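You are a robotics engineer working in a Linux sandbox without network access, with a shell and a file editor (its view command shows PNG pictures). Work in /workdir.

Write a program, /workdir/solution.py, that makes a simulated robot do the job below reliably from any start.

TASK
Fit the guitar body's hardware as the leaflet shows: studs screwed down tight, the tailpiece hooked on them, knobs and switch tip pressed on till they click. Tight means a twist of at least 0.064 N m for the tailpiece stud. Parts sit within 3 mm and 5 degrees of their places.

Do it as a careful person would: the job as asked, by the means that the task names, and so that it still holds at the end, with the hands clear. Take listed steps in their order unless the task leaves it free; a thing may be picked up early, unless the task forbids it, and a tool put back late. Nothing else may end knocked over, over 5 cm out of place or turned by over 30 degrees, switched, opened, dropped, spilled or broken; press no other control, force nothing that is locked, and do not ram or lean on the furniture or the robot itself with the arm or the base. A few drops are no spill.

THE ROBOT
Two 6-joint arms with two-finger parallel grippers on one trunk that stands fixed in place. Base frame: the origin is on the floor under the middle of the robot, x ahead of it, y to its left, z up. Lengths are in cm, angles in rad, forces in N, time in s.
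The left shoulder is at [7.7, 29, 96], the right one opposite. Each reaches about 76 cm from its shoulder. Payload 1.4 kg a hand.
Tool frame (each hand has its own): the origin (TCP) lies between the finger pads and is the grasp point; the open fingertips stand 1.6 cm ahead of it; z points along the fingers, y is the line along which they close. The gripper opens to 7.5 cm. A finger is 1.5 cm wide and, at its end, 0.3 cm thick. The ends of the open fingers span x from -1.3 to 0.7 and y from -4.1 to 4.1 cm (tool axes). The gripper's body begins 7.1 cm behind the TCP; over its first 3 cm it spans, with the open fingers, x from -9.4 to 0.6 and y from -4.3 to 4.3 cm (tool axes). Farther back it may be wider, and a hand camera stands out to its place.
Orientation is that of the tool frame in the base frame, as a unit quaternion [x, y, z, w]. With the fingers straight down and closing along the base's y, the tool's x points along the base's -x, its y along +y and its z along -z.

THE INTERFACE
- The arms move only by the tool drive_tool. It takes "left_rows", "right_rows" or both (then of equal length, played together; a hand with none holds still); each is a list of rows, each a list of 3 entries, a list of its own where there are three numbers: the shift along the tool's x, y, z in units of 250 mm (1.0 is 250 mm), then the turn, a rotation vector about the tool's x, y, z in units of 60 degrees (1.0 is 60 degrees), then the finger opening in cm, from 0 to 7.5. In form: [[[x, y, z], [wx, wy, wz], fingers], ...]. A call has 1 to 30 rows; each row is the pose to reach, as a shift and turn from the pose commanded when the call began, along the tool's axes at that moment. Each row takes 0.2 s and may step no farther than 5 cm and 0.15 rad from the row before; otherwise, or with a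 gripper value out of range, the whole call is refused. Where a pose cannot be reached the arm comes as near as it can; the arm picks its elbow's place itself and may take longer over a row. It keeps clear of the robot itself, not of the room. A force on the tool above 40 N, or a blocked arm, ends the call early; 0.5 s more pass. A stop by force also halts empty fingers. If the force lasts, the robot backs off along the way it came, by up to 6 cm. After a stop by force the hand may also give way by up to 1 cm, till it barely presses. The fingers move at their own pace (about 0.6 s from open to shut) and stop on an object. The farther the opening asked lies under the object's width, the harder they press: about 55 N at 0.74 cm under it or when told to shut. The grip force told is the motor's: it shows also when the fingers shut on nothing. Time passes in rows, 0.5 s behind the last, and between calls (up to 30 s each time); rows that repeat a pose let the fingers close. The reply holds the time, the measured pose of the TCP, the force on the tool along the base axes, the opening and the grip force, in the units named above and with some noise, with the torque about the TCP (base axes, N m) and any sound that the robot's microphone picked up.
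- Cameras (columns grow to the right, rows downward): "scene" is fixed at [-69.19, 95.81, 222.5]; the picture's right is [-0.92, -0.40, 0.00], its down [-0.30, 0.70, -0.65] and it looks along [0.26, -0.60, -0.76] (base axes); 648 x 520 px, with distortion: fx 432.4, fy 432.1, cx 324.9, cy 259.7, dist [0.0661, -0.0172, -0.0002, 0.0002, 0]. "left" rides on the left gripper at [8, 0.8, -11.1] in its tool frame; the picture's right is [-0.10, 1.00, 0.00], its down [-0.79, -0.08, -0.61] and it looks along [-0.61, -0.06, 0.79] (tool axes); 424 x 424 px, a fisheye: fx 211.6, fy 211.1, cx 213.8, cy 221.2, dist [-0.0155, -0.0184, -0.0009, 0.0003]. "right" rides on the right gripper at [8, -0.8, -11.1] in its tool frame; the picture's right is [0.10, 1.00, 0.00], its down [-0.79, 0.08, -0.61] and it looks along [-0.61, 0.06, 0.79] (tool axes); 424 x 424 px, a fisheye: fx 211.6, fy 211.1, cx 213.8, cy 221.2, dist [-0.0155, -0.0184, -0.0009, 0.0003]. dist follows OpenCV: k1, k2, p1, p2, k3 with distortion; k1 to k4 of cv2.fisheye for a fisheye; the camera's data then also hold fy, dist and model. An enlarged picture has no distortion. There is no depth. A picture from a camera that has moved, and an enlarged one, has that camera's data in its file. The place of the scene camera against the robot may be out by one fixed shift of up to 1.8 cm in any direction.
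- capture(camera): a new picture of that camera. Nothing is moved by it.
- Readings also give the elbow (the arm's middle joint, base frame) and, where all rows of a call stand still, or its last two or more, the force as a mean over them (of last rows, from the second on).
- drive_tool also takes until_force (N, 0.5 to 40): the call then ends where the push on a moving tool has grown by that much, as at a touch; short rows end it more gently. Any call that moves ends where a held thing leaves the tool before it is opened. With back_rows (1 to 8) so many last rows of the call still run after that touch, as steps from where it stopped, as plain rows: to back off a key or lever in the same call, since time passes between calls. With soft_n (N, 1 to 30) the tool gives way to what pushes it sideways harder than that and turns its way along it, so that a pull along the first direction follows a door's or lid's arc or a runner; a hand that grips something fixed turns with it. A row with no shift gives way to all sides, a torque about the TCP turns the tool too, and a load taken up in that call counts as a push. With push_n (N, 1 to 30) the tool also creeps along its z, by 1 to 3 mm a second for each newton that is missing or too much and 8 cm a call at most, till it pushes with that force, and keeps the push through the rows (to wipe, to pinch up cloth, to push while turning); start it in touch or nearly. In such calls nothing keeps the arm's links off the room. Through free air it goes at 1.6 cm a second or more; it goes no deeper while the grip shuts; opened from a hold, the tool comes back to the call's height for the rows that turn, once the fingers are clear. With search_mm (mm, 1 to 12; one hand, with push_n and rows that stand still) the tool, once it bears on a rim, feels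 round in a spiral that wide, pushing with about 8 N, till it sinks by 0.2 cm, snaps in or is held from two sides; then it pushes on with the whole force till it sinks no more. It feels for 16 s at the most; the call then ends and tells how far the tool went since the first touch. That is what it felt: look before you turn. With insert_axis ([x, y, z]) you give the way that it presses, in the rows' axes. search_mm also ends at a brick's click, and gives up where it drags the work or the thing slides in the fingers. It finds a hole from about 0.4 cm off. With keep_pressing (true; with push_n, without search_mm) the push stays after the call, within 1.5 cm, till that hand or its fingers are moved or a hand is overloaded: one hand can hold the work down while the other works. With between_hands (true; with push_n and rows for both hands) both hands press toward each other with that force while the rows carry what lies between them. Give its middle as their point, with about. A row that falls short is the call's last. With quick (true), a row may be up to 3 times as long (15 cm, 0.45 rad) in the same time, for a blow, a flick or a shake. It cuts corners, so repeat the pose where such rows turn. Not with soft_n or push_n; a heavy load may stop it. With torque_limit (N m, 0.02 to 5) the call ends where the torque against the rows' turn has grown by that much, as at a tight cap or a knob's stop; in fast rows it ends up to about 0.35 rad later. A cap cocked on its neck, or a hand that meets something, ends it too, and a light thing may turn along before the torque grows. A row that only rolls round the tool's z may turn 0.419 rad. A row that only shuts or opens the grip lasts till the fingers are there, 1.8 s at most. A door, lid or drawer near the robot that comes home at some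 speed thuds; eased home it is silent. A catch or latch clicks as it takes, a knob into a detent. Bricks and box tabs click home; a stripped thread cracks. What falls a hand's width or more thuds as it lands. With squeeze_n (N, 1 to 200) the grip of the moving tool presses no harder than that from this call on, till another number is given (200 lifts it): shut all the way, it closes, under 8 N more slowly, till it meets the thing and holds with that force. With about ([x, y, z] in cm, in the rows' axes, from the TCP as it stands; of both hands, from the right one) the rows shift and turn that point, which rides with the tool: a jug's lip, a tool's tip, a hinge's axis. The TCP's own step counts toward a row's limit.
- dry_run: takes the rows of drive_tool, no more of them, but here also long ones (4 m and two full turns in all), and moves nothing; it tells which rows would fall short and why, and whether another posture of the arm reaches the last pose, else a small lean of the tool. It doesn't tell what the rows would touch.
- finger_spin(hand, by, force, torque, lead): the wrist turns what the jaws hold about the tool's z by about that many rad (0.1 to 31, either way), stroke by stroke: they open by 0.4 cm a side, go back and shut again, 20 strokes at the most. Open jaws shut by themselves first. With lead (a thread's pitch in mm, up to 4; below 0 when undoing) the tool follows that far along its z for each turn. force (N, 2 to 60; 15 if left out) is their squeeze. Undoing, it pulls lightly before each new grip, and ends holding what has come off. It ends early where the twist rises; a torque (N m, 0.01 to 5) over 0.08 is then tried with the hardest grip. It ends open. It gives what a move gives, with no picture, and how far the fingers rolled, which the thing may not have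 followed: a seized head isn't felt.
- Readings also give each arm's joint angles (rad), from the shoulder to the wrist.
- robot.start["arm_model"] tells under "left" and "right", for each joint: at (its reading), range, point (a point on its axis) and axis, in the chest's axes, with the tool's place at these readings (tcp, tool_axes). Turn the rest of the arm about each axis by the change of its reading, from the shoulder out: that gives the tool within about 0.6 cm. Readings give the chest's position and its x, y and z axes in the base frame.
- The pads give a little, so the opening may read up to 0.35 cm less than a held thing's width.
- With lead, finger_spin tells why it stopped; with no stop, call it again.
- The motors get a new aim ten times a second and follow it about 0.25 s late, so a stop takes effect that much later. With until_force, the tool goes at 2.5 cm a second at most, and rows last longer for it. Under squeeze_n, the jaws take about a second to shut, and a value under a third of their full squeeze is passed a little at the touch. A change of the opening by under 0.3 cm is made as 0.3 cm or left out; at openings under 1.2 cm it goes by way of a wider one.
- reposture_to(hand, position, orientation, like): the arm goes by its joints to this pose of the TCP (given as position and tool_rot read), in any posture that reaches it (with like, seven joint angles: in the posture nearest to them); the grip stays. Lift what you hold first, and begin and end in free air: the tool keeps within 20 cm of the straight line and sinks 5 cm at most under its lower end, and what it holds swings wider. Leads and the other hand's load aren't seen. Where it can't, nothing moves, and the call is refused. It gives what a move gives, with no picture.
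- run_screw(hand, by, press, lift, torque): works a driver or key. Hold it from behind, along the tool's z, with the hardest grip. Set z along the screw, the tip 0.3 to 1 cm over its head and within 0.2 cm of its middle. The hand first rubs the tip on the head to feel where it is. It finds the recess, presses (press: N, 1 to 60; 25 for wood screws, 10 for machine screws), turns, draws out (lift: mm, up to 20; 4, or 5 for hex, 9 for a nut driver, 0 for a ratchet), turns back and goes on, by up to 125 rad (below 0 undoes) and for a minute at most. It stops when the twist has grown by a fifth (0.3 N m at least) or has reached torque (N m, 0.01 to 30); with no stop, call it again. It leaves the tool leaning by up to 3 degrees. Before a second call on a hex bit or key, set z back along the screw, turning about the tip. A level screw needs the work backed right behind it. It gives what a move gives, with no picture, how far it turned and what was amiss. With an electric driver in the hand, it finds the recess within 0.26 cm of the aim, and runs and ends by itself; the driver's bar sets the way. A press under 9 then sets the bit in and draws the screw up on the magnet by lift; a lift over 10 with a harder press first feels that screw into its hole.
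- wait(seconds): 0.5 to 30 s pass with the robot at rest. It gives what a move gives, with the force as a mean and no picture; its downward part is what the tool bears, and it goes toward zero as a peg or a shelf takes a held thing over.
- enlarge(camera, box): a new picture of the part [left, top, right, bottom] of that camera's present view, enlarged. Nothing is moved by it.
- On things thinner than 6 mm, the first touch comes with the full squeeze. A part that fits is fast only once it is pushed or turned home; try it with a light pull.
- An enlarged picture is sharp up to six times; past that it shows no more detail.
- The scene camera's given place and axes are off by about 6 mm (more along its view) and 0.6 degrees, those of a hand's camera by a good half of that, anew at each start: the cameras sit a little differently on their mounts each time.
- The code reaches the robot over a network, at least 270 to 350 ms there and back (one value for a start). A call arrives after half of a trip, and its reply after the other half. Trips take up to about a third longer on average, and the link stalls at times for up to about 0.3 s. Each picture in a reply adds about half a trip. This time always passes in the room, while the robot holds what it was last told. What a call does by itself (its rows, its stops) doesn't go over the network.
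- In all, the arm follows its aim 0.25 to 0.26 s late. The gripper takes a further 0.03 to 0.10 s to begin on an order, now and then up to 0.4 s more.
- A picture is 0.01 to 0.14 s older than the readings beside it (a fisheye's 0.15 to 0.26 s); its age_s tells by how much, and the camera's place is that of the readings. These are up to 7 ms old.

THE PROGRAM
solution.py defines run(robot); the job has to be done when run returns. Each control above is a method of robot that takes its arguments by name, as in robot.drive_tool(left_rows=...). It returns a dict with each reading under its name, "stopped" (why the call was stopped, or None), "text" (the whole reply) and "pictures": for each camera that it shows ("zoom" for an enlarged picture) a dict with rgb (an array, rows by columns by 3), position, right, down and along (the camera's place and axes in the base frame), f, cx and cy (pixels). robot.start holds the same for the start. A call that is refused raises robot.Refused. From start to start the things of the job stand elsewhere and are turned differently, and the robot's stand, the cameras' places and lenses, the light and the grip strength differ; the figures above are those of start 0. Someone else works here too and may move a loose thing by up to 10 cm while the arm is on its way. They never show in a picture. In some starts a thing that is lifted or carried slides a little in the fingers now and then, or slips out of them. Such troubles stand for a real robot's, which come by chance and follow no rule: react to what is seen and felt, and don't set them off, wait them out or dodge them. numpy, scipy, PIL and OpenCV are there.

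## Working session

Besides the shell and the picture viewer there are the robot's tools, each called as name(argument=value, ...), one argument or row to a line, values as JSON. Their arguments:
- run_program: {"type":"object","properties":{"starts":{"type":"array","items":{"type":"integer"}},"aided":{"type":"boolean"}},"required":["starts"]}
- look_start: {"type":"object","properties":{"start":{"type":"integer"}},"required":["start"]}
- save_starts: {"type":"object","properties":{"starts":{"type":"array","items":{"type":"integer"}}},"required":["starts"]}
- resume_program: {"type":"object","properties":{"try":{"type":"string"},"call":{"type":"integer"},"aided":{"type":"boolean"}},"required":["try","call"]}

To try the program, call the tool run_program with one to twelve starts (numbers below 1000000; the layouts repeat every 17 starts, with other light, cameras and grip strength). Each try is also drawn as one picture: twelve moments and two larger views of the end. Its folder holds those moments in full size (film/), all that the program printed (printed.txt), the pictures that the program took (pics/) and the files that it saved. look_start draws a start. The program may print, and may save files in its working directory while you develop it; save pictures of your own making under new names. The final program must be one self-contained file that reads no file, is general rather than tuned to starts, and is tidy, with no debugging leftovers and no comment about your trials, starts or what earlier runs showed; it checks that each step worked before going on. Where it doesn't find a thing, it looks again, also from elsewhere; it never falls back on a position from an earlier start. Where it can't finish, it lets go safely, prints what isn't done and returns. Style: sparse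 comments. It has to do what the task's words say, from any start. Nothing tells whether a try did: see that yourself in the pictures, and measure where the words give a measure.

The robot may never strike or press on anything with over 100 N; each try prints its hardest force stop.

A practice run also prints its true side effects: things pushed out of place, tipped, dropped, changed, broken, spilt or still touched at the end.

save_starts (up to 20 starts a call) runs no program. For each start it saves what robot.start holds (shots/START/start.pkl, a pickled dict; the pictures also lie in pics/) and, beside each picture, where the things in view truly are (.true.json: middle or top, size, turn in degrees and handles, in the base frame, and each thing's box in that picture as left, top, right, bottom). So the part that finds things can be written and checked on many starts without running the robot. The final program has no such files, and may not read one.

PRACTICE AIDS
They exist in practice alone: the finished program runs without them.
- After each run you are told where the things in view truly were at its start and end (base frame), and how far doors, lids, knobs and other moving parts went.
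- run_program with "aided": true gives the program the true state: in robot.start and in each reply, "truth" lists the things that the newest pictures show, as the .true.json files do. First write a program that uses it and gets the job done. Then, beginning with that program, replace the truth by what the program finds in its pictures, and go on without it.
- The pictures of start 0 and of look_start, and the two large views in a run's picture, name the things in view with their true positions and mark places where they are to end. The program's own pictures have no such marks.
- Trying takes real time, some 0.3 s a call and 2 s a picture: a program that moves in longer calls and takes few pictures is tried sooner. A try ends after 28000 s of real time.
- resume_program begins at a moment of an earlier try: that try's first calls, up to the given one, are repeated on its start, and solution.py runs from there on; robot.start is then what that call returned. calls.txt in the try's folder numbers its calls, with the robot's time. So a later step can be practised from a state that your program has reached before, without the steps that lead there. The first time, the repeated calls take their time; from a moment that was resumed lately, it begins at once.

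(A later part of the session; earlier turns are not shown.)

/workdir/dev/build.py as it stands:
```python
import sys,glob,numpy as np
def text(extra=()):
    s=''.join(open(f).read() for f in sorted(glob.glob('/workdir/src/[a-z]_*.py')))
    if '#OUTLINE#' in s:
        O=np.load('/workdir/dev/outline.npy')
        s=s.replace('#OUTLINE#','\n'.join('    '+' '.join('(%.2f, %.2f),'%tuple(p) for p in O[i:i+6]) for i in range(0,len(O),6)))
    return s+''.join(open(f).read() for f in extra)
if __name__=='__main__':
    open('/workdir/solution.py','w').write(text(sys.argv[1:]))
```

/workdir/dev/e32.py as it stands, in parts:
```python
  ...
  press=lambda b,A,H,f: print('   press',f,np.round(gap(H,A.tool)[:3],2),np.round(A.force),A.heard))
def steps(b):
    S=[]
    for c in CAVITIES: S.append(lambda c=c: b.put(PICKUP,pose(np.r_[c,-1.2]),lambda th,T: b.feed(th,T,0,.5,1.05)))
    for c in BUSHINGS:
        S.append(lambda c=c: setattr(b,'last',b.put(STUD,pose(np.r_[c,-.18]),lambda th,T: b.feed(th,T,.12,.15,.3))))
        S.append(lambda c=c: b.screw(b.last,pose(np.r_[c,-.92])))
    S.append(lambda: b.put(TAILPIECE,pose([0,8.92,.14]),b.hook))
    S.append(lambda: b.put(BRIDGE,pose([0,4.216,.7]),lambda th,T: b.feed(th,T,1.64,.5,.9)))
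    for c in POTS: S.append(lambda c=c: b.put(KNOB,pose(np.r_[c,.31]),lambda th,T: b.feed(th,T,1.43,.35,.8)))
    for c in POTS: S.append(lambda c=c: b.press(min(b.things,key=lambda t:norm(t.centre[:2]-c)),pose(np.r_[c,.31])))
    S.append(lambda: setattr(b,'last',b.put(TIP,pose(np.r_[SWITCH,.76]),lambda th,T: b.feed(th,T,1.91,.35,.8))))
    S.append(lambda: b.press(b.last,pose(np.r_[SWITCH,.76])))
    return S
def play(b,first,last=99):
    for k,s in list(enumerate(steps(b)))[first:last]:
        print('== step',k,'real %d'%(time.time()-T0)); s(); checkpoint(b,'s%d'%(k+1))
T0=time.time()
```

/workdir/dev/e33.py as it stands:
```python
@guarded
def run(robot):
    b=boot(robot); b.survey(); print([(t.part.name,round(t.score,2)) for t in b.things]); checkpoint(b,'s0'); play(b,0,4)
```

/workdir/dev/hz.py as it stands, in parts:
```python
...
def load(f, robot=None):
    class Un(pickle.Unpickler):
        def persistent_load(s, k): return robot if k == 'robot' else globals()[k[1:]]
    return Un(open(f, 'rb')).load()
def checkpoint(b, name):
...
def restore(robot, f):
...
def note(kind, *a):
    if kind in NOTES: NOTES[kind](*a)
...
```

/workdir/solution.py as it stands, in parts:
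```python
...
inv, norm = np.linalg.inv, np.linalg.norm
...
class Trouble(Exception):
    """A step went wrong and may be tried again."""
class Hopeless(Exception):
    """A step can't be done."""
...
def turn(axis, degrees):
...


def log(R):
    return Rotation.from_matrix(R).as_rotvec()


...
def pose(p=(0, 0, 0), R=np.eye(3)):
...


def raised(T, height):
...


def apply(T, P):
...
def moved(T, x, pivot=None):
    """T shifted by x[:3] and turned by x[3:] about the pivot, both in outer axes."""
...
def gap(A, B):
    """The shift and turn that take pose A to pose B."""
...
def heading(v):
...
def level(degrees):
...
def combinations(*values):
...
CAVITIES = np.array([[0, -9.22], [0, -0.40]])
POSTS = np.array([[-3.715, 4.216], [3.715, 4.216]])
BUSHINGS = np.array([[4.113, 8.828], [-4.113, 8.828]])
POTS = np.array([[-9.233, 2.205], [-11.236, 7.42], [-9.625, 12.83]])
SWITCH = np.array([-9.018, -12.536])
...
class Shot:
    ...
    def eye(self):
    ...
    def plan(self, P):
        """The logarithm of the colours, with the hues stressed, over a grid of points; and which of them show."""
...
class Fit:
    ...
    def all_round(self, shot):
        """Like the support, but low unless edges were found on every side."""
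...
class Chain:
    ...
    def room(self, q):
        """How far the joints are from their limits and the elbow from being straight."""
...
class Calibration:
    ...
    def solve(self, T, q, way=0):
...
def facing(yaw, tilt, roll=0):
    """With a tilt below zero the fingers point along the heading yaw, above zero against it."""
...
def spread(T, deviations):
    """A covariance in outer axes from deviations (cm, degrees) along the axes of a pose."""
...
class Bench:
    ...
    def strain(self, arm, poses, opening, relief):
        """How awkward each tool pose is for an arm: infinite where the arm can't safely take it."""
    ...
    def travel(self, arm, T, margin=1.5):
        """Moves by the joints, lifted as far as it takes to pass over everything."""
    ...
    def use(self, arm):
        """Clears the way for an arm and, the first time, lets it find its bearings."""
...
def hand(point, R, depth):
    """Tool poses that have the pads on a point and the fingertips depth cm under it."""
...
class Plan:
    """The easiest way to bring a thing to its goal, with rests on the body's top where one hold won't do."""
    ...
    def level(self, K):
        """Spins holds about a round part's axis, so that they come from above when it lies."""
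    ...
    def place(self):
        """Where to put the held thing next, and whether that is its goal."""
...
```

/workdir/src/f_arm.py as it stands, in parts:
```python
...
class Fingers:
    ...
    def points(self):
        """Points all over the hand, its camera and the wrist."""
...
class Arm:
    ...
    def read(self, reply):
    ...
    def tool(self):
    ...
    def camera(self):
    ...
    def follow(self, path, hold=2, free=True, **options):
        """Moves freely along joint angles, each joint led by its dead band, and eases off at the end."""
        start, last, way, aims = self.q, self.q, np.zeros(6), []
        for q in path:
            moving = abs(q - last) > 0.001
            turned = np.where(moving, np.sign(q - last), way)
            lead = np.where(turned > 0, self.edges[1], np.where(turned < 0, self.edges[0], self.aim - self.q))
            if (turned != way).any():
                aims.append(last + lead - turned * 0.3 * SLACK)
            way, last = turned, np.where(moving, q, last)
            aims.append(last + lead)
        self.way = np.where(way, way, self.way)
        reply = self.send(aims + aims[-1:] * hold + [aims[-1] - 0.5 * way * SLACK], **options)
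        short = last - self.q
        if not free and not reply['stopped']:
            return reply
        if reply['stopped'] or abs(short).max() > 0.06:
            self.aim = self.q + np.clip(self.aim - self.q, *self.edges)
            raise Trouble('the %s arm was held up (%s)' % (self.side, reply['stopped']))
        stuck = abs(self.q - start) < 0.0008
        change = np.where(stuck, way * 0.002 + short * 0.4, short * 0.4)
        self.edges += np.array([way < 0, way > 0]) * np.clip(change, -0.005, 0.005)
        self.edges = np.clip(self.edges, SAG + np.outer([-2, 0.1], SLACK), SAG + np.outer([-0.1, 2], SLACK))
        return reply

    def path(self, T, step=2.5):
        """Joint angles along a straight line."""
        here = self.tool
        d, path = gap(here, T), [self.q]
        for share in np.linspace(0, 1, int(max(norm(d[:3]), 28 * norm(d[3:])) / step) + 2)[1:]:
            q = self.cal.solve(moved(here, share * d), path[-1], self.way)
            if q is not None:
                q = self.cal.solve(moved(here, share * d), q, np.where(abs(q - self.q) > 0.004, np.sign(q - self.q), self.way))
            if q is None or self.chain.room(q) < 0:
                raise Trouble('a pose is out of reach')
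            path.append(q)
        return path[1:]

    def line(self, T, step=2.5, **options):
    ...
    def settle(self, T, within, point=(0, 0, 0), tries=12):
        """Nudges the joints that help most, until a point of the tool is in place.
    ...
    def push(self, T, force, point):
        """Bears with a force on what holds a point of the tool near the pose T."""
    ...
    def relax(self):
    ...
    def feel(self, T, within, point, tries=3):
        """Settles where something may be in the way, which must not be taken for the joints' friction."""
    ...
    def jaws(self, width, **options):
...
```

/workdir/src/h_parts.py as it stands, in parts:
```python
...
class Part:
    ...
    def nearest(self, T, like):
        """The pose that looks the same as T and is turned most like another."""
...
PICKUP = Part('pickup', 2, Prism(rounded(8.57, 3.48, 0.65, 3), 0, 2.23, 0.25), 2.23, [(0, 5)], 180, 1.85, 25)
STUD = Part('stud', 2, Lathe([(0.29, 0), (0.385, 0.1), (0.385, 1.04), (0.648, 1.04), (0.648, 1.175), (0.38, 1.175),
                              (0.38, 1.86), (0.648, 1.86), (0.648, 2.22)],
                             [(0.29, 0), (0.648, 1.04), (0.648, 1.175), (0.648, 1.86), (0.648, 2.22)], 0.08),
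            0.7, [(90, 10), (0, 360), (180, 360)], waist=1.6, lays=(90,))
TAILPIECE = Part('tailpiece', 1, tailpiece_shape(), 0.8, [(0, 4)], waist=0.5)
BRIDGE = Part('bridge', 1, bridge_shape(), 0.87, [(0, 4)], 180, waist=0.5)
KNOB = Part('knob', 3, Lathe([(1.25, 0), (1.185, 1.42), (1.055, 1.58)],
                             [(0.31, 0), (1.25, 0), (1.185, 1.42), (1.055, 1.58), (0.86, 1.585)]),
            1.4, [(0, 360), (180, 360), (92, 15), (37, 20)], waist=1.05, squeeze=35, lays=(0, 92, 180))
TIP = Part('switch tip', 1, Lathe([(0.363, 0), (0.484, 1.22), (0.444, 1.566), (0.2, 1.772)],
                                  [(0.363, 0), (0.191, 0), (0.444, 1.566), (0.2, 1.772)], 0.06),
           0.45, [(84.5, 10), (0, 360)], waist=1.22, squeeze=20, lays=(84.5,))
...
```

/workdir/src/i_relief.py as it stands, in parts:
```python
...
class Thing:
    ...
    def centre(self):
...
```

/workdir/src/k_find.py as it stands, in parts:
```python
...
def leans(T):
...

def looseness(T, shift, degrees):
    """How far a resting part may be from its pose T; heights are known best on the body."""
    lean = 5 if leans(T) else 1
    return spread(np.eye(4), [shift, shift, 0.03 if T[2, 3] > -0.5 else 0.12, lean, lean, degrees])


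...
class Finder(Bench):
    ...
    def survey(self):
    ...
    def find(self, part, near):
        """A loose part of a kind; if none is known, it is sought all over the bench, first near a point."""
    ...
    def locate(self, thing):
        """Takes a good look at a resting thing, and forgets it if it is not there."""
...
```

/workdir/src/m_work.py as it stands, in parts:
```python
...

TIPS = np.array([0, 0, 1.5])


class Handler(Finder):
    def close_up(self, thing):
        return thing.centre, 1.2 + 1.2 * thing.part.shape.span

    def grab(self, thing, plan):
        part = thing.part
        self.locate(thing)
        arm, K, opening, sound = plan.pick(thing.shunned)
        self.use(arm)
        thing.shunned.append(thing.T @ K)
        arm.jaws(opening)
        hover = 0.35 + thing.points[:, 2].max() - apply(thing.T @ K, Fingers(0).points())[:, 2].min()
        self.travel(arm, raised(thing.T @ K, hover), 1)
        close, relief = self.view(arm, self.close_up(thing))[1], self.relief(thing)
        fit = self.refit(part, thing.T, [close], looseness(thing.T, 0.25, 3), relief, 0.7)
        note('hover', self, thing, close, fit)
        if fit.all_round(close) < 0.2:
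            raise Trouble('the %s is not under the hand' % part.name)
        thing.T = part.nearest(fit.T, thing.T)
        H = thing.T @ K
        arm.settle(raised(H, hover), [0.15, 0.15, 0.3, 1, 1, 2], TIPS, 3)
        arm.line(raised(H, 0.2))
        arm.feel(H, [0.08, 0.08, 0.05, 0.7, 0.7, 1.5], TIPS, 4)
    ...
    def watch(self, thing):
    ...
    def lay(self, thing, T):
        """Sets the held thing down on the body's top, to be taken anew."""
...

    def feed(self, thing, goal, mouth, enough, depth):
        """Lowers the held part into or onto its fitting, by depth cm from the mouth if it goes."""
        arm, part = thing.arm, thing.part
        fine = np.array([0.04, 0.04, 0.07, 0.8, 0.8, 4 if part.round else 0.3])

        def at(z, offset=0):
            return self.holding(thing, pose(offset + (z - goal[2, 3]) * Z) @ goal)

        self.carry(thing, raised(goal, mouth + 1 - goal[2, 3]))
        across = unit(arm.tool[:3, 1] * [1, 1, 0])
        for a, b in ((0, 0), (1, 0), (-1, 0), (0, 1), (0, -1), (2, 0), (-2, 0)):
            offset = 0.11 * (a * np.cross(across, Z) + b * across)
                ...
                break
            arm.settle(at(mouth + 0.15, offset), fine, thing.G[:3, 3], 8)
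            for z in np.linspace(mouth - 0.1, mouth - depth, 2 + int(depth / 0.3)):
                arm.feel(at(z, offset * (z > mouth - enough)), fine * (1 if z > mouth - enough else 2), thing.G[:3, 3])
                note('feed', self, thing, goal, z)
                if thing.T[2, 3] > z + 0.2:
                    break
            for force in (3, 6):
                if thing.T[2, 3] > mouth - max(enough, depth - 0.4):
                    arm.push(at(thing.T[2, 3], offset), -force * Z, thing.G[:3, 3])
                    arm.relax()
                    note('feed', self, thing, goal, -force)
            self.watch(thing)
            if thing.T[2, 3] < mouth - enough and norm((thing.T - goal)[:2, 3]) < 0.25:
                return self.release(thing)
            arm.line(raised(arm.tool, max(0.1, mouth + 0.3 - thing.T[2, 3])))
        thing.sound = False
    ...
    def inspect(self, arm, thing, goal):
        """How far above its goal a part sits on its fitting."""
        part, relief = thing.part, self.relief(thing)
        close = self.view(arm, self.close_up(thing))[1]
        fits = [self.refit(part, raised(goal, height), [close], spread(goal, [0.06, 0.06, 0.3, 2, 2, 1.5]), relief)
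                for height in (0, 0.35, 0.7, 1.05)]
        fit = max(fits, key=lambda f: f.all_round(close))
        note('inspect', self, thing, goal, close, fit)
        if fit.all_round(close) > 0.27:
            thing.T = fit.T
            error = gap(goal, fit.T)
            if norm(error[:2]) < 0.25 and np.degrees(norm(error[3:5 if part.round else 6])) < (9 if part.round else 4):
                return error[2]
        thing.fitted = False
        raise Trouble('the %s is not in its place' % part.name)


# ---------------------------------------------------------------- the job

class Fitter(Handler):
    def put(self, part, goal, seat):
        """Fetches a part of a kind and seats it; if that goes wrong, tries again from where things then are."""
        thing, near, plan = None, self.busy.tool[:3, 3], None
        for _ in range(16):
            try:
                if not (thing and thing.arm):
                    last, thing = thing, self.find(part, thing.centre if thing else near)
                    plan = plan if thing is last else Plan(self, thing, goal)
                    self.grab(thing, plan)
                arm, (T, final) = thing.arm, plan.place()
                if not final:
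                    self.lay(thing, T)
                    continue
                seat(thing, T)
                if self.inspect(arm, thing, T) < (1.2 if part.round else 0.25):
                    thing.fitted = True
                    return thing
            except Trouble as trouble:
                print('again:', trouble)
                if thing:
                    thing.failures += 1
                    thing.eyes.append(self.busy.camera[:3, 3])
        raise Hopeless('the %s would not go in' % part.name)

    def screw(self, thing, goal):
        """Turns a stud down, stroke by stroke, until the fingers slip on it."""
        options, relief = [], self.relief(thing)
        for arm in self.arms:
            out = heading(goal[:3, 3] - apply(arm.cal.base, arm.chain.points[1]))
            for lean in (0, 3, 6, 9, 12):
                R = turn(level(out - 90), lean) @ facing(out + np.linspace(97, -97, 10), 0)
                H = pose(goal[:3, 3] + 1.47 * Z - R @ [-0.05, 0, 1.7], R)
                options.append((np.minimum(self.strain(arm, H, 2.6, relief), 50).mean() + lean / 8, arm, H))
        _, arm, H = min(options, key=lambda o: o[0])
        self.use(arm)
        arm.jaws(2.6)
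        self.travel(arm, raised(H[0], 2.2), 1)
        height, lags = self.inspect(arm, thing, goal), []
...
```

```bash
cd /workdir && cat src/d_shot.py
```

```text
# ---------------------------------------------------------------- pictures

def sample(image, u):
    u = np.asarray(u, np.float32)
    flat = u.reshape(-1, 2)
    flat = np.pad(flat, ((0, -len(flat) % 256 or 256), (0, 0))).reshape(-1, 256, 2)
    values = cv2.remap(image, flat, None, cv2.INTER_LINEAR, borderMode=cv2.BORDER_REPLICATE)
    return values.reshape((-1,) + image.shape[2:])[:u.size // 2].reshape(u.shape[:-1] + image.shape[2:])


class Shot:
    """A picture and the pose T of the camera that took it."""

    def __init__(self, picture, T):
        self.T = T
        self.k = np.array(picture['dist']) if picture.get('model') == 'fisheye' else None
        self.f = np.array([picture['f'], picture.get('fy', picture['f'])])
        self.c = np.array([picture['cx'], picture['cy']]) - (0 if self.k is None else 0.5)
        self.rgb = cv2.GaussianBlur(picture['rgb'].astype(np.float32), (0, 0), 0.8)
        self.size = np.array(self.rgb.shape[1::-1])
        self.seen = np.zeros(self.rgb.shape[:2], np.float32)
        self.seen[3:-3, 3:-3] = 1
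        if self.k is not None:
            self.seen *= norm(self.pixels() - self.c, axis=-1) < 0.93 * self.f[0]

    @property
    def eye(self):
        return self.T[:3, 3]

    def pixels(self):
        return np.stack(np.meshgrid(np.arange(self.size[0]), np.arange(self.size[1])), -1)

    def project(self, P):
        C = (np.asarray(P, float) - self.eye) @ self.T[:3, :3]
        if self.k is None:
            return C[..., :2] / np.maximum(C[..., 2:], 0.05) * self.f + self.c
        r = norm(C[..., :2], axis=-1, keepdims=True) + 1e-9
        t = np.minimum(np.arctan2(r, C[..., 2:]), 1.6)
        return C[..., :2] / r * t * np.polyval(np.r_[self.k[::-1], 1], t * t) * self.f + self.c

    def ray(self, u):
        x = (np.asarray(u, float) - self.c) / self.f
        r = t = norm(x, axis=-1, keepdims=True) + 1e-9
        if self.k is None:
            t = np.arctan(r)
        else:
            for _ in range(6):
                t = np.minimum(r / np.polyval(np.r_[self.k[::-1], 1], t * t), 1.6)
        return np.concatenate([x / r * np.sin(t), np.cos(t)], -1) @ self.T[:3, :3].T

    def on_level(self, u, z):
        d = self.ray(u)
        return self.eye + d * (z - self.eye[2]) / np.minimum(d[..., 2:], -0.02)

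    def scale(self, P):
        """Pixels per cm at a point."""
        across = unit(np.cross(P - self.eye, self.T[:3, 1]))
        return norm(self.project(P + 0.01 * across) - self.project(P), axis=-1) * 100

    def shows(self, P):
        return sample(self.seen, self.project(P)) > 0.99

    def block(self, points, margin=2):
        """Marks the convex hull of some points as hidden."""
        points = np.asarray(points, float)
        if self.k is not None:
            step = np.linspace(0, 1, 5)[:, None, None, None]
            few = points[::1 + len(points) // 24]
            points = np.vstack([points, (few * step + few[:, None] * (1 - step)).reshape(-1, 3)])
        points = points[(points - self.eye) @ self.T[:3, 2] > 0.5]
        if len(points) > 2:
            hull = cv2.convexHull(np.round(np.clip(self.project(points), -9000, 9000)).astype(np.int32))
            cv2.fillConvexPoly(self.seen, hull, 0)
            cv2.polylines(self.seen, [hull], True, 0, 2 * int(margin) + 1)

    def plan(self, P):
        """The logarithm of the colours, with the hues stressed, over a grid of points; and which of them show."""
        middle = P[len(P) // 2, len(P) // 2]
        u, blur = self.project(P), 0.4 * self.scale(middle) * norm(P[1, 0] - P[0, 0])
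        colour = np.log(30 + sample(cv2.GaussianBlur(self.rgb, (0, 0), blur) if blur > 0.6 else self.rgb, u))
        return 2.5 * colour - 1.5 * colour.mean(-1, keepdims=True), sample(self.seen, u)

    def teal(self):
        r, g = self.rgb[..., 0], self.rgb[..., 1]
        return 250 * np.clip((g - r) / (g + r + 25), -0.02, 0.2)


def match(samples, shot, reach, channel=None):
    """Seeks an edge across each sample. With a channel, it must fall toward the outside."""
    P = samples[:, 0]
    u = shot.project(P)
    along = unit(shot.project(P + 0.01 * samples[:, 1]) - u)
    n = along[:, ::-1] * [1, -1]
    n *= np.where((n * (shot.project(P + 0.01 * samples[:, 2]) - u)).sum(1) < 0, -1, 1)[:, None]
    offset = np.arange(-np.ceil(reach) - 1.5, np.ceil(reach) + 1.6, 0.5)
    line = u[:, None] + n[:, None] * offset[:, None]
    image = shot.rgb if channel is None else channel
    profile = sum(sample(image, line + k * along[:, None]) for k in (-1.2, 0, 1.2)) / 3
    rise = profile[:, 2:] - profile[:, :-2]
    if channel is None:
        strength = 100 * norm(rise, axis=2) / (40 + profile[:, 1:-1].mean(2))
    else:
        strength = -rise
    a, b, c, offset = strength[:, :-2], strength[:, 1:-1], strength[:, 2:], offset[2:-2]
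    clear = sample(shot.seen, line[:, 2:-2]) > 0.99
    peak = (b >= a) & (b > c) & (b > 3.5) & clear
    score = peak * np.sqrt(np.clip(b, 0, 25)) * np.exp(-0.5 * (offset / (0.7 * reach)) ** 2)
    i, k = np.arange(len(u)), score.argmax(1)
    a, b, c = a[i, k], b[i, k], c[i, k]
    shift = offset[k] + np.clip(0.25 * (a - c) / np.minimum(a - 2 * b + c, -1e-6), -0.25, 0.25)
    return u + n * shift[:, None], n, (score[i, k] > 0) * np.minimum(b / 10, 1)


class Fit:
    """Moves a shape's pose T until its edges lie on those of the pictures.

    The prior is a covariance (or six deviations) of the shift and of the turn about the pivot.
    """

    def __init__(self, shape, T, shots, prior, reaches, pivot=None, channel=None, mean=None):
        pivot = T[:3, 3] if pivot is None else pivot
        prior = np.asarray(prior, float)
        stiff = inv(np.diag(prior ** 2) if prior.ndim == 1 else prior)
        channels = [channel(shot) if channel else None for shot in shots]
        mean = T if mean is None else mean
        x, self.T = np.r_[apply(T @ inv(mean), pivot) - pivot, gap(mean, T)[3:]], T
        for reach in reaches:
            found = []
            for shot, image in zip(shots, channels):
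                local = shape.edges(apply(inv(self.T), shot.eye))
                samples = carried(self.T, local)
                keep = shot.shows(samples[:, 0])
                if keep.sum() > 2:
                    px = np.clip(reach * np.median(shot.scale(samples[keep, 0])), 1.5, 45)
                    found.append((shot, local[keep, 0], max(px / 3, 0.6), *match(samples[keep], shot, px, image)))
            for _ in range(4):
                self.info, pull, self.hits = np.zeros((6, 6)), np.zeros(6), [np.zeros((0, 4))]
                for shot, local, sigma, u, n, weight in found:
                    P = apply(self.T, local)
                    here = shot.project(P)
                    r = ((here - u) * n).sum(1)
                    G = ((shot.project(P + 0.01 * np.eye(3)[:, None]) - here) * n).sum(2).T * 100
                    J = np.c_[G, np.cross(P - pivot - x[:3], G)]
                    w = weight / (1 + (r / (1.5 * sigma)) ** 2) ** 2
                    self.hits.append(np.c_[w, P])
                    self.info += J.T * w @ J / sigma ** 2
                    pull += J.T @ (w * r) / sigma ** 2
                x = x - np.linalg.solve(self.info + stiff, pull + stiff @ x)
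                self.T = moved(mean, x, pivot)
        self.x, self.hits = x, np.vstack(self.hits)
        self.support = self.hits[:, 0].sum() / max(len(self.hits), 12)

    def all_round(self, shot):
        """Like the support, but low unless edges were found on every side."""
        if len(self.hits) < 12:
            return 0
        u = shot.project(self.hits[:, 1:])
        u = np.linalg.svd(u - u.mean(0), full_matrices=False)[0]
        sector = np.round(np.arctan2(*u.T) * 4 / np.pi).astype(int) % 8
        shares = (np.bincount(sector, self.hits[:, 0], 8) + 0.2) / (np.bincount(sector, minlength=8) + 1)
        return np.exp(np.log(shares + 0.02).mean())
```

View /workdir/runs/036_start2/show1.png

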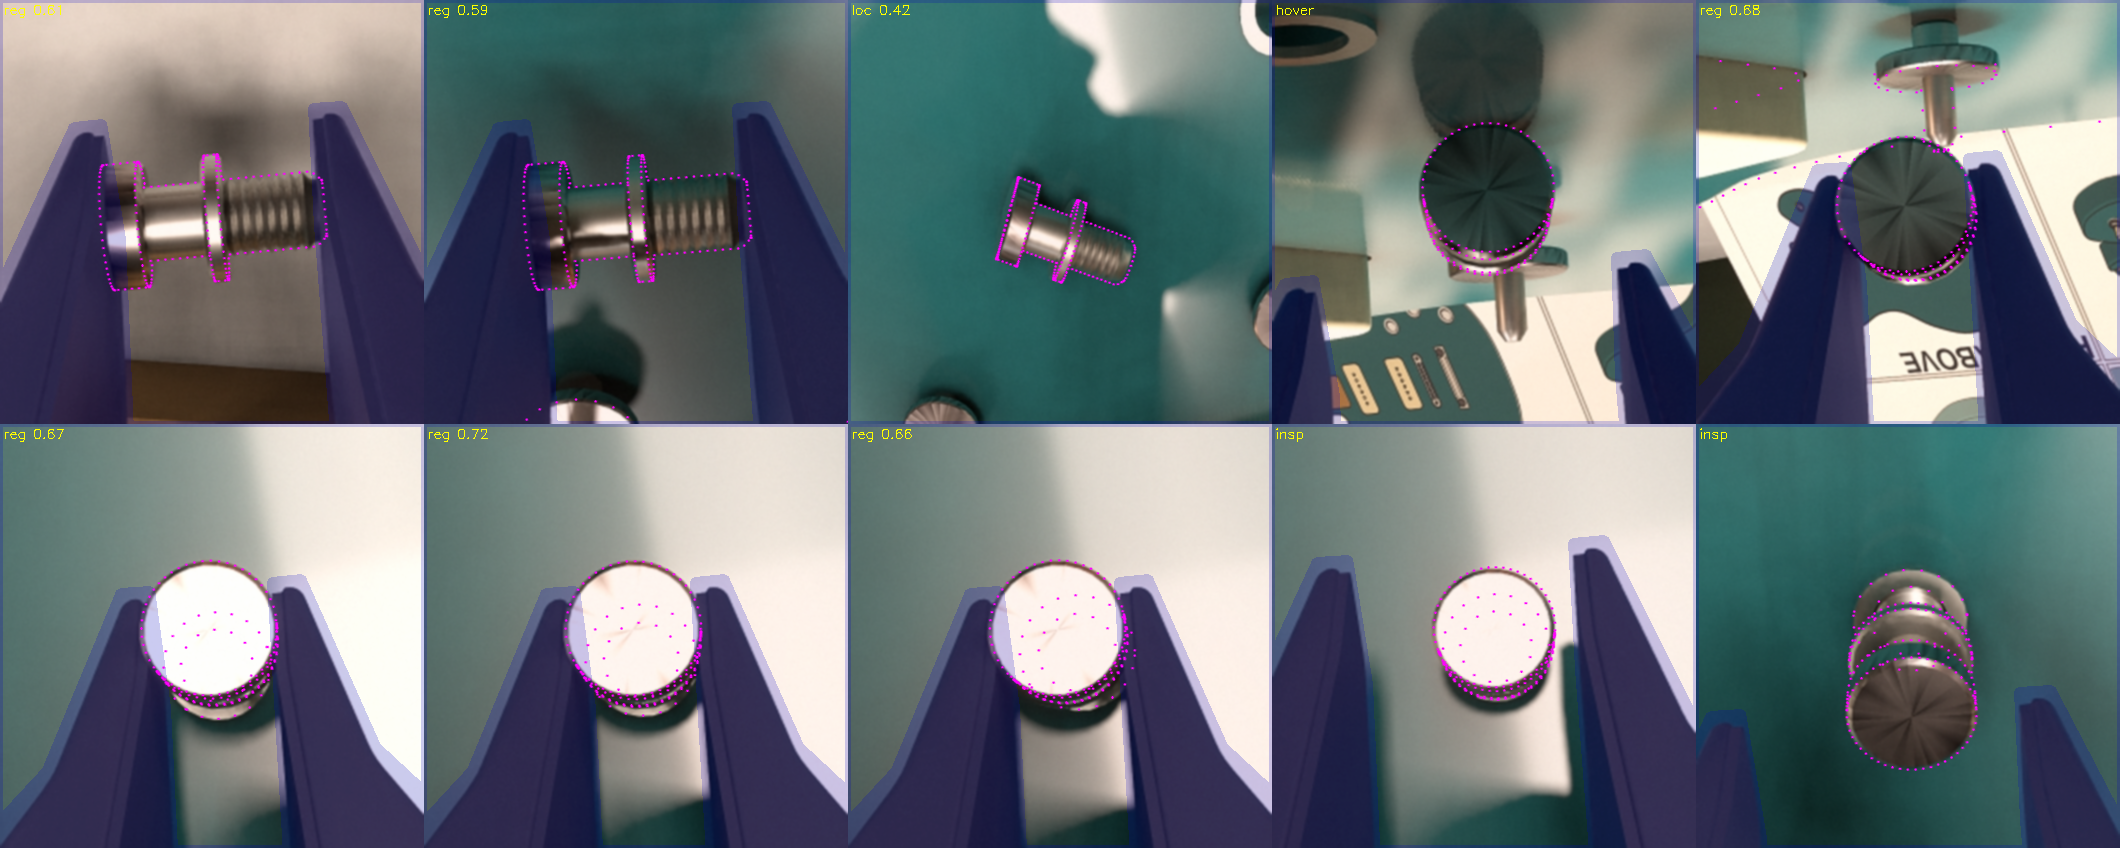

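```bash
cd /workdir && grep -rhi "heard\|snap\|click" runs/*/printed.txt | cut -c1-200 | sort | uniq -c | sort -rn | head -20; grep -l search_mm runs/*/solution.py | head; sed -n 1,128p src/b_shape.py | grep -n "class Lathe" -A42
```

```text
      1    #90 heard: snap
40:class Lathe(Solid):
41-    """A solid of revolution about z; the profile is a list of (radius, z) with rising z."""
42-
43-    def __init__(self, profile, rims, step=0.12):
44-        self.r, self.z = np.array(profile, float).T
45-        self.step = step
46-        self.rims = np.vstack([ring(r, z, max(8, round(2 * np.pi * r / step))) for r, z in rims])
47-        self.rims[:, 2] += np.sign(self.rims[:, :1, 2] - self.z.mean()) * Z
48-        self.span = np.hypot(2 * self.r.max(), np.ptp(self.z))
49-        self.points = np.vstack([ring(r, z, 16)[:, 0] for r, z in profile])
50-
51-    def inside(self, P):
52-        return (norm(P[..., :2], axis=-1) < np.interp(P[..., 2], self.z, self.r, 0, 0) - 0.005)
53-
54-    def all_edges(self, eye):
55-        found = [self.rims]
56-        for r0, z0, r1, z1 in zip(self.r, self.z, self.r[1:], self.z[1:]):
57-            if z1 - z0 > 0.08:
58-                cos = (r0 + (r1 - r0) / (z1 - z0) * (eye[2] - z0)) / (norm(eye[:2]) + 1e-9)
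59-                for side in (-1, 1) if abs(cos) < 0.95 else ():
60-                    out = level(heading(eye) + side * np.degrees(np.arccos(cos)))
61-                    found.append(stroke(r0 * out + z0 * Z, r1 * out + z1 * Z, out, self.step))
62-        return np.vstack(found)
63-
64-
65-class Prism(Solid):
66-    """A convex polygon drawn up from z0 to z1."""
67-
68-    def __init__(self, corners, z0, z1, step=0.3, foot=True):
69-        corners = np.asarray(corners, float)
70-        self.z0, self.z1 = z0, z1
71-        self.rims = np.vstack([loop(corners, z, step) + [[0, 0, 0], [0, 0, 0], [0, 0, up]]
72-                               for z, up in ((z1, 1), (z0, -1))[:1 + foot]])
73-        self.corners, self.step = corners, step
74-        self.normals = unit((np.roll(corners, -1, 0) - corners) @ [[0, -1], [1, 0]])
75-        self.limits = (self.normals * corners).sum(1)
76-        self.points = np.vstack([np.c_[corners, np.full(len(corners), z)] for z in (z0, z1)])
77-        self.span = norm(np.ptp(self.points, axis=0))
78-
79-    def inside(self, P):
80-        within = (P[..., :2] @ self.normals.T < self.limits - 0.005).all(-1)
81-        return within & (P[..., 2] > self.z0 + 0.005) & (P[..., 2] < self.z1 - 0.005)
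82-
```

```bash
cd /workdir && python3 - <<'EOF'
import re
def sub(f,a,b,n=1):
    s=open(f).read(); assert s.count(a)>=1,(f,a); open(f,'w').write(s.replace(a,b) if n==0 else s.replace(a,b,n))
sub('src/h_parts.py',"""(0.38, 1.86), (0.648, 1.86), (0.648, 2.22)],
                             [(0.29, 0), (0.648, 1.04), (0.648, 1.175), (0.648, 1.86), (0.648, 2.22)], 0.08),""",
"""(0.38, 1.86), (0.648, 1.86), (0.648, 2.175), (0.605, 2.22)],
                             [(0.29, 0), (0.648, 1.04), (0.648, 1.175), (0.648, 1.86), (0.648, 2.175), (0.605, 2.22)], 0.08),""")
sub('src/f_arm.py',"""        short = last - self.q
        if not free and not reply['stopped']:
            return reply
""","""        short = last - self.q
        if not free:
            return reply
""")
s=open('src/m_work.py').read()
s=s[:s.index('# ---------------------------------------------------------------- the job')].rstrip()+'\n\n\n'
s=s.replace("""        part = thing.part
        self.locate(thing)
        arm, K""","""        part = thing.part
        arm, K""")
s=s.replace("looseness(thing.T, 0.25, 3), relief, 0.7)","looseness(thing.T, 0.25, 3, 0.15), relief, 0.7)")
s=s.replace('''    def feed(self, thing, goal, mouth, enough, depth):
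        """Lowers the held part into or onto its fitting, by depth cm from the mouth if it goes."""
        arm, part = thing.arm, thing.part
''','''    def feed(self, thing, goal):
        """Lowers the held part into or onto its fitting, as far as it goes under a light push."""
        arm, part = thing.arm, thing.part
        mouth, enough, depth = FEEDS[part]
''')
s=s.replace("if thing.T[2, 3] > mouth - max(enough, depth - 0.4):","if force == 3 or thing.T[2, 3] > mouth - max(enough, depth - 0.4):")
s=s.replace("TIPS = np.array([0, 0, 1.5])\n","""TIPS = np.array([0, 0, 1.5])
# The height at which a part meets its fitting, how far it must sink to be in, and how far it sinks freely.
FEEDS = {PICKUP: (0, 0.5, 1.05), STUD: (0.12, 0.15, 0.3), TAILPIECE: (0.14, 0, 0), BRIDGE: (1.64, 0.5, 0.9),
         KNOB: (1.43, 0.35, 0.8), TIP: (1.91, 0.35, 0.8)}


def height_on(part, T, goal):
    \"\"\"How far above its goal a part sits on its fitting; None if it isn't on it.\"\"\"
    error = gap(goal, part.nearest(T, goal))
    askew = np.degrees(norm(error[3:5 if part.round else 6]))
    on = norm(error[:2]) < 0.25 and askew < (9 if part.round else 4) and -0.4 < error[2] < (1.05 if part.round else 0.27)
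    return error[2] if on else None
""")
i=s.index("        if fit.all_round(close) > 0.27:\n            thing.T = fit.T")
s=s[:i]+'''        height = height_on(part, fit.T, goal)
        thing.fitted = height is not None and fit.all_round(close) > 0.27
        if not thing.fitted:
            raise Trouble('the %s is not seen in its place' % part.name)
        thing.T = fit.T
        return height

    def screw(self, thing, goal):
        """Turns a stud down, stroke by stroke, until the wrist lags twice running and the fingers slip."""
        options, relief = [], self.relief(thing)
        for arm in self.arms:
            out = heading(goal[:3, 3] - apply(arm.cal.base, arm.chain.points[1]))
            for lean in (0, 3, 6, 9, 12):
                R = turn(level(out - 90), lean) @ facing(out + np.linspace(97, -97, 10), 0)
                H = pose(goal[:3, 3] + 1.47 * Z - R @ [-0.05, 0, 1.7], R)
                options.append((np.minimum(self.strain(arm, H, 2.6, relief), 50).mean() + lean / 8, arm, H))
        _, arm, H = min(options, key=lambda o: o[0])
        self.use(arm)
        arm.jaws(2.6)
        self.travel(arm, raised(H[0], 2.2), 1)
        height, lags, tight = max(self.inspect(arm, thing, goal), 0), [], False
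        arm.line(raised(H[0], height))
        arm.settle(raised(H[0], height), [0.12, 0.12, 0.1, 2, 2, 5], TIPS, 3)

        def stroke(poses, **options):
            path = [arm.q]
            for T in poses:
                path.append(arm.reach(T, path[-1], arm.way))
            reply = arm.follow(path[2:], quick=True, **options)
            return np.inf if reply['stopped'] else arm.q[5] - arm.aim[5]

        idle = stroke(raised(H, height)), stroke(raised(H[::-1], height))
        note('stroke', self, arm, [idle[0]])
        while len(lags) < 18 and not tight:
            arm.jaws(0, squeeze_n=30)
            if arm.width < 0.9:
                break
            lower = max(height - 0.068, 0)
            lags.append(stroke(raised(H, np.linspace(height, lower, len(H)) - 0.08), free=False))
            note('stroke', self, arm, lags)
            height, tight = lower, len(lags) > 1 and min(lags[-2:]) > idle[0] + 0.011
            arm.jaws(2.6)
            if not tight:
                stroke(raised(H[::-1], height))
        arm.jaws(2.6)
        arm.line(raised(arm.tool, 2.5))
        return self.inspect(arm, thing, goal) < 0.25 and tight

    def press(self, thing, goal):
        """Presses on a part with shut fingers until it clicks."""
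        R = facing(*combinations(range(-180, 180, 15), (-12, -6, 0)))
        H, relief = hand(apply(goal, thing.part.size * Z), R, 0), self.relief(thing)
        options = [(cost, arm, T) for arm in self.arms
                   for cost, T in zip(self.strain(arm, H, 0, relief) + 5 * abs(R[:, 2, 0]) + (arm is not self.busy), H)]
        _, arm, H = min(options, key=lambda o: o[0])
        self.use(arm)
        arm.jaws(0, squeeze_n=20)
        self.travel(arm, raised(H, 3), 1)
        height = max(self.inspect(arm, thing, goal), 0.1)
        arm.line(raised(H, height + 0.3))
        arm.settle(raised(H, height + 0.15), [0.06, 0.06, 0.1, 2, 2, 5], TIPS, 5)
        arm.feel(raised(H, height - 0.1), [0.06, 0.06, 0.1, 2, 2, 5], TIPS, 2)
        arm.heard = ''
        for force in (6, 12, 18, 24, 30, 36):
            arm.push(raised(H, np.clip(gap(H, arm.tool)[2], 0.1, height)), -force * Z, TIPS)
            note('press', self, arm, H, force)
            clicked = 'snap' in arm.heard or 'click' in arm.heard
            if clicked:
                break
        arm.relax()
        arm.line(raised(H, 3))
        return self.inspect(arm, thing, goal) < (0.3 if clicked else 0.1)


'''
open('src/m_work.py','w').write(s)
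sub('src/k_find.py','''def looseness(T, shift, degrees):
    """How far a resting part may be from its pose T; heights are known best on the body."""
    lean = 5 if leans(T) else 1
    return spread(np.eye(4), [shift, shift, 0.03 if T[2, 3] > -0.5 else 0.12, lean, lean, degrees])''','''def looseness(T, shift, degrees, rise=0.03):
    """How far a resting part may be from its pose T; heights are known best on the body."""
    lean = 5 if leans(T) else 1
    return spread(np.eye(4), [shift, shift, rise if T[2, 3] > -0.5 else max(rise, 0.12), lean, lean, degrees])''')
sub('src/f_arm.py','''    def path(self, T, step=2.5):
        """Joint angles along a straight line."""
        here = self.tool
        d, path = gap(here, T), [self.q]
        for share in np.linspace(0, 1, int(max(norm(d[:3]), 28 * norm(d[3:])) / step) + 2)[1:]:
            q = self.cal.solve(moved(here, share * d), path[-1], self.way)
            if q is not None:
                q = self.cal.solve(moved(here, share * d), q, np.where(abs(q - self.q) > 0.004, np.sign(q - self.q), self.way))
            if q is None or self.chain.room(q) < 0:
                raise Trouble('a pose is out of reach')
            path.append(q)
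        return path[1:]
''','''    def reach(self, T, near, way):
        q = self.cal.solve(T, near, way)
        if q is None or self.chain.room(q) < 0:
            raise Trouble('a pose is out of reach')
        return q

    def path(self, T, step=2.5):
        """Joint angles along a straight line."""
        here = self.tool
        d, path = gap(here, T), [self.q]
        for share in np.linspace(0, 1, int(max(norm(d[:3]), 28 * norm(d[3:])) / step) + 2)[1:]:
            q = self.reach(moved(here, share * d), path[-1], self.way)
            path.append(self.reach(moved(here, share * d), q, np.where(abs(q - self.q) > 0.004, np.sign(q - self.q), self.way)))
        return path[1:]
''')
open('src/n_job.py','w').write('''# ---------------------------------------------------------------- the job

class Seat:
    """A place on the body, the thing meant for it, and whether that has been made fast there."""

    def __init__(self, part, at, z):
        self.part, self.goal, self.thing, self.plan, self.fast = part, pose(np.r_[at, z]), None, None, False


class Fitter(Handler):
    def __init__(self, robot):
        super().__init__(robot)
        self.seats = [Seat(part, at, z) for part, places, z in (
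            (PICKUP, CAVITIES, -1.2), (STUD, BUSHINGS, -0.92), (TAILPIECE, [(0, 8.92)], 0.14),
            (BRIDGE, [POSTS.mean(0)], 0.7), (KNOB, POTS, 0.31), (TIP, [SWITCH], 0.76)) for at in places]

    def fetch(self, seat):
        """Takes up a thing for a seat, unless it turns out to sit there."""
        last = seat.thing
        thing = seat.thing = self.find(seat.part, last.centre if last else self.busy.tool[:3, 3])
        self.locate(thing)
        thing.fitted = height_on(seat.part, thing.T, seat.goal) is not None
        if not thing.fitted:
            if thing is not last or not seat.plan:
                mouth, _, depth = FEEDS[seat.part]
                seat.plan = Plan(self, thing, pose(np.r_[seat.goal[:2, 3], mouth - depth]))
            seat.fast = False
            self.grab(thing, seat.plan)

    def advance(self, seat):
        """Takes the next step toward filling a seat."""
        thing, part = seat.thing, seat.part
        if thing and thing.arm:
            arm, (T, final) = thing.arm, seat.plan.place()
            if not final:
                return self.lay(thing, T)
            (self.hook if part is TAILPIECE else self.feed)(thing, T)
            self.inspect(arm, thing, seat.goal)
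        elif thing and thing.fitted:
            seat.fast = not part.round or (self.screw if part is STUD else self.press)(thing, seat.goal)
        else:
            self.fetch(seat)

    def fill(self, seat):
        for _ in range(40):
            try:
                self.advance(seat)
            except Trouble as trouble:
                print('again:', trouble)
                self.recover(seat.thing)
            if seat.fast and seat.thing.fitted:
                return
        raise Hopeless('the %s would not go into its place' % seat.part.name)

    def recover(self, thing):
        if thing:
            thing.failures += 1
            thing.eyes.append(self.busy.camera[:3, 3])
        if thing and thing.arm:
            with suppress(Trouble):
                thing.arm.jaws(0)
                self.watch(thing)

    def work(self):
        self.survey()
        for seat in self.seats:
            self.fill(seat)


def run(robot):
    Fitter(robot).work()
''')
s=open('dev/e32.py').read()
s=s[:s.index('def steps(b):')]+'''def play(b,first,last=99):
    for k,s in list(enumerate(b.seats))[first:last]:
        print('== seat',k,s.part.name,'real %d'%(time.time()-T0)); b.fill(s); checkpoint(b,'s%d'%(k+1))
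T0=time.time()
'''
open('dev/e32.py','w').write(s)
open('dev/e33.py','w').write('''@guarded
def run(robot):
    b=restore(robot,'036_start2/s3'); b.seats=Fitter(b.robot.robot and type('R',(),dict(start=load('/workdir/runs/036_start2/log.pkl')[0]))).seats
    b.seats[2].thing=b.last; play(b,2)
''')
EOF
cat dev/S.py | head -30; python3 dev/build.py dev/hz.py dev/e32.py dev/e33.py && python3 -c "import ast;ast.parse(open('solution.py').read())"
```

```text
import build
exec(compile(build.text(['/workdir/dev/hz.py']),'sol','exec'))
```

```bash
cd /workdir && cat > dev/e33.py <<'EOF'
@guarded
def run(robot):
    b=restore(robot,'036_start2/s3'); b.seats=[Seat(part, at, z) for part, places, z in (
            (PICKUP, CAVITIES, -1.2), (STUD, BUSHINGS, -0.92), (TAILPIECE, [(0, 8.92)], 0.14),
            (BRIDGE, [POSTS.mean(0)], 0.7), (KNOB, POTS, 0.31), (TIP, [SWITCH], 0.76)) for at in places]
    b.seats[2].thing=b.last
    for k in (0,1): b.seats[k].thing=min(b.things,key=lambda t:norm(t.centre[:2]-CAVITIES[k])); b.seats[k].fast=True
    play(b,2)
EOF
python3 dev/build.py dev/hz.py dev/e32.py dev/e33.py
```

```text
(no output)
```

resume_program(
  try="036_start2",
  call=254,
  aided=true,
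)

```text
start 2: the program ran to its end; ended at 1775 s after 709 calls; force stops 0; side effects: none; picture: runs/037_start2/film.png
truly, at the start (base frame, cm): soapbar pickup middle [44.7, -28.7, 75.1], turned -94.0 degrees; soapbar pickup middle [48.0, -35.2, 75.1], turned -94.0 degrees; tailpiece middle [46.5, 24.1, 77.0], turned -90.0 degrees; bridge middle [46.5, 29.5, 76.9], turned -90.0 degrees; tailpiece stud middle [22.8, 22.2, 74.6], turned 99.0 degrees; control knob middle [21.6, -37.1, 74.8], turned -108.0 degrees; control knob middle [21.5, -28.2, 74.8], turned 9.0 degrees; control knob middle [37.3, -45.7, 74.8], turned 35.0 degrees; knob board middle [31.5, -31.5, 74.8], turned -90.0 degrees; guitar body middle [39.5, -2.0, 77.3], turned -90.0 degrees; parts board middle [40.0, 27.0, 75.1], turned -90.0 degrees
truly, at the end (base frame, cm): soapbar pickup middle [39.5, -11.2, 78.3], turned -90.0 degrees; soapbar pickup middle [39.6, -2.4, 78.3], turned -90.0 degrees; tailpiece middle [39.5, 7.0, 79.2], turned -89.0 degrees; bridge middle [39.5, 2.2, 79.7], turned -90.0 degrees; tailpiece stud middle [43.6, 6.8, 78.6], turned 111.0 degrees; tailpiece stud middle [35.4, 6.8, 78.7], turned 71.0 degrees; control knob middle [30.3, 0.2, 79.5], turned -90.0 degrees; switch tip middle [30.5, -14.5, 80.1], turned 100.0 degrees; guitar body middle [39.5, -2.0, 77.3], turned -90.0 degrees; knob board middle [31.5, -31.5, 74.8], turned -90.0 degrees; purple power lead middle [28.7, 52.5, 74.3]; purple power plug middle [38.5, 48.5, 74.6], turned -90.0 degrees; purple power plug middle [38.5, 56.5, 74.6], turned -90.0 degrees; orange patch plug middle [38.6, 63.5, 74.7], turned -90.0 degrees; parts board middle [40.0, 27.0, 75.1], turned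 -90.0 degrees; leaflet middle [71.6, -6.6, 87.3], turned -92.0 degrees
5  0.08  0.54 -0.23  0.12 -0.  ] z 1.17 [-1. -0.  1.] #869
   feed 0.86 [ 0.06  0.1   0.32 -0.25  0.18  0.  ] z 0.95 [-2. -2.  2.] #872
   feed 0.63 [ 0.05  0.11  0.09 -0.41  0.28  0.  ] z 0.72 [-3. -4.  2.] #875
   feed -3.00 [ 0.07  0.14 -0.05  0.04  0.07  0.  ] z 0.58 [ 0. -0.  0.] #877
  regard 0.71 w2.28 [ 0.    0.   -0.   -0.15 -0.1   0.11] true-est [-0.06 -0.18  0.03] y51 t0 #879
  inspect 0.74 [ 0.03  0.    0.21  0.08  0.04 -0.07] true-est [-0.01 -0.08 -0.11] y51 t0 #883 t1641
  inspect 0.73 [ 0.02 -0.02  0.2   0.14  0.11  0.  ] true-est [ 0.01 -0.06 -0.1 ] y51 t0 #887 t1651
   press 6 [ 0.06 -0.1   0.06] [ 3.  5. 10.] 
   press 12 [ 0.06 -0.13 -0.01] [ 3.  3. 13.] 
   press 18 [-0.   -0.19 -0.06] [ 1.  1. 15.] 
   #894 heard: snap
   press 24 [-0.   -0.23 -0.23] [ 1.  2. 19.] snap
  inspect 0.66 [-0.06  0.05  0.13  1.8   1.85  0.01] true-est [ 0.06 -0.1  -0.13] y51 t0 #898 t1668
checkpoint s9 call 898 t 1668.8
== seat 9 switch tip real 1149
  locate switch tip 0.79 [ 16.89 -23.72  -3.92] ax h-88 t85.5 true-est [-0.09 -0.13 -0.08] y-161 t85 #902
  pick r 3.2 y91 t-33 r0 o2.7 s
      sight r 0.66 n=138 [ 0.23 -0.27  0.01  0.16  0.06 -0.11]
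  hover 0.47 [-0.    0.08  0.03 -0.    0.    0.18]
  down [-0.25  0.   -0.1  -0.18  0.37 -0.3 ]
  regard 0.64 w0.82 [-0.02  0.09 -0.01 -2.48  0.83 -3.21] true-est [-0.04 -0.12 -0.11] y-162 t85 #916
  regard 0.83 w0.82 [ 0.    0.    0.   -0.09  0.01 -0.12] true-est [-0.   -0.03 -0.06] y101 t1 #920
  regard 0.82 w0.82 [ 0.   -0.    0.    0.12  0.07  0.14] true-est [-0.    0.02 -0.12] y100 t1 #924
   feed 1.81 [-0.    0.02  0.69  0.55  0.05 -0.  ] z 1.80 [-1. -1.  3.] #931
   feed 1.58 [ 0.02  0.    0.63  0.33  0.23 -0.  ] z 1.74 [-2. -1.  4.] #934
   feed 1.34 [-0.01  0.    0.5   0.33  0.3   0.  ] z 1.61 [-2. -1.  4.] #937
   feed -3.00 [ 0.12 -0.13  0.52  0.33  0.1   0.  ] z 1.63 [ 1.  0. -0.] #939
   feed -6.00 [ 0.11 -0.12  0.27  0.18 -0.2  -0.  ] z 1.38 [ 1.  0. -0.] #941
  regard 0.81 w0.82 [-0.   -0.   -0.    0.12 -0.22  0.19] true-est [-0.01  0.02 -0.09] y100 t1 #943
  inspect 0.90 [-0.    0.    0.43 -0.3   0.04 -0.  ] true-est [ 0.02 -0.02  0.12] y100 t0 #947 t1748
  inspect 0.84 [-0.01  0.02  0.64 -0.54 -0.17  0.  ] true-est [ 0.03 -0.05 -0.08] y100 t0 #951 t1755
   press 6 [-0.07 -0.15  0.5 ] [0. 0. 8.] 
   #959 heard: snap
   press 12 [-0.15 -0.31 -0.04] [-0.  1. 10.] snap
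  inspect 0.81 [-0.    0.02  0.1  -0.24 -0.5   0.01] true-est [ 0.03 -0.03 -0.04] y100 t1 #963 t1774
checkpoint s10 call 963 t 1774.1
```

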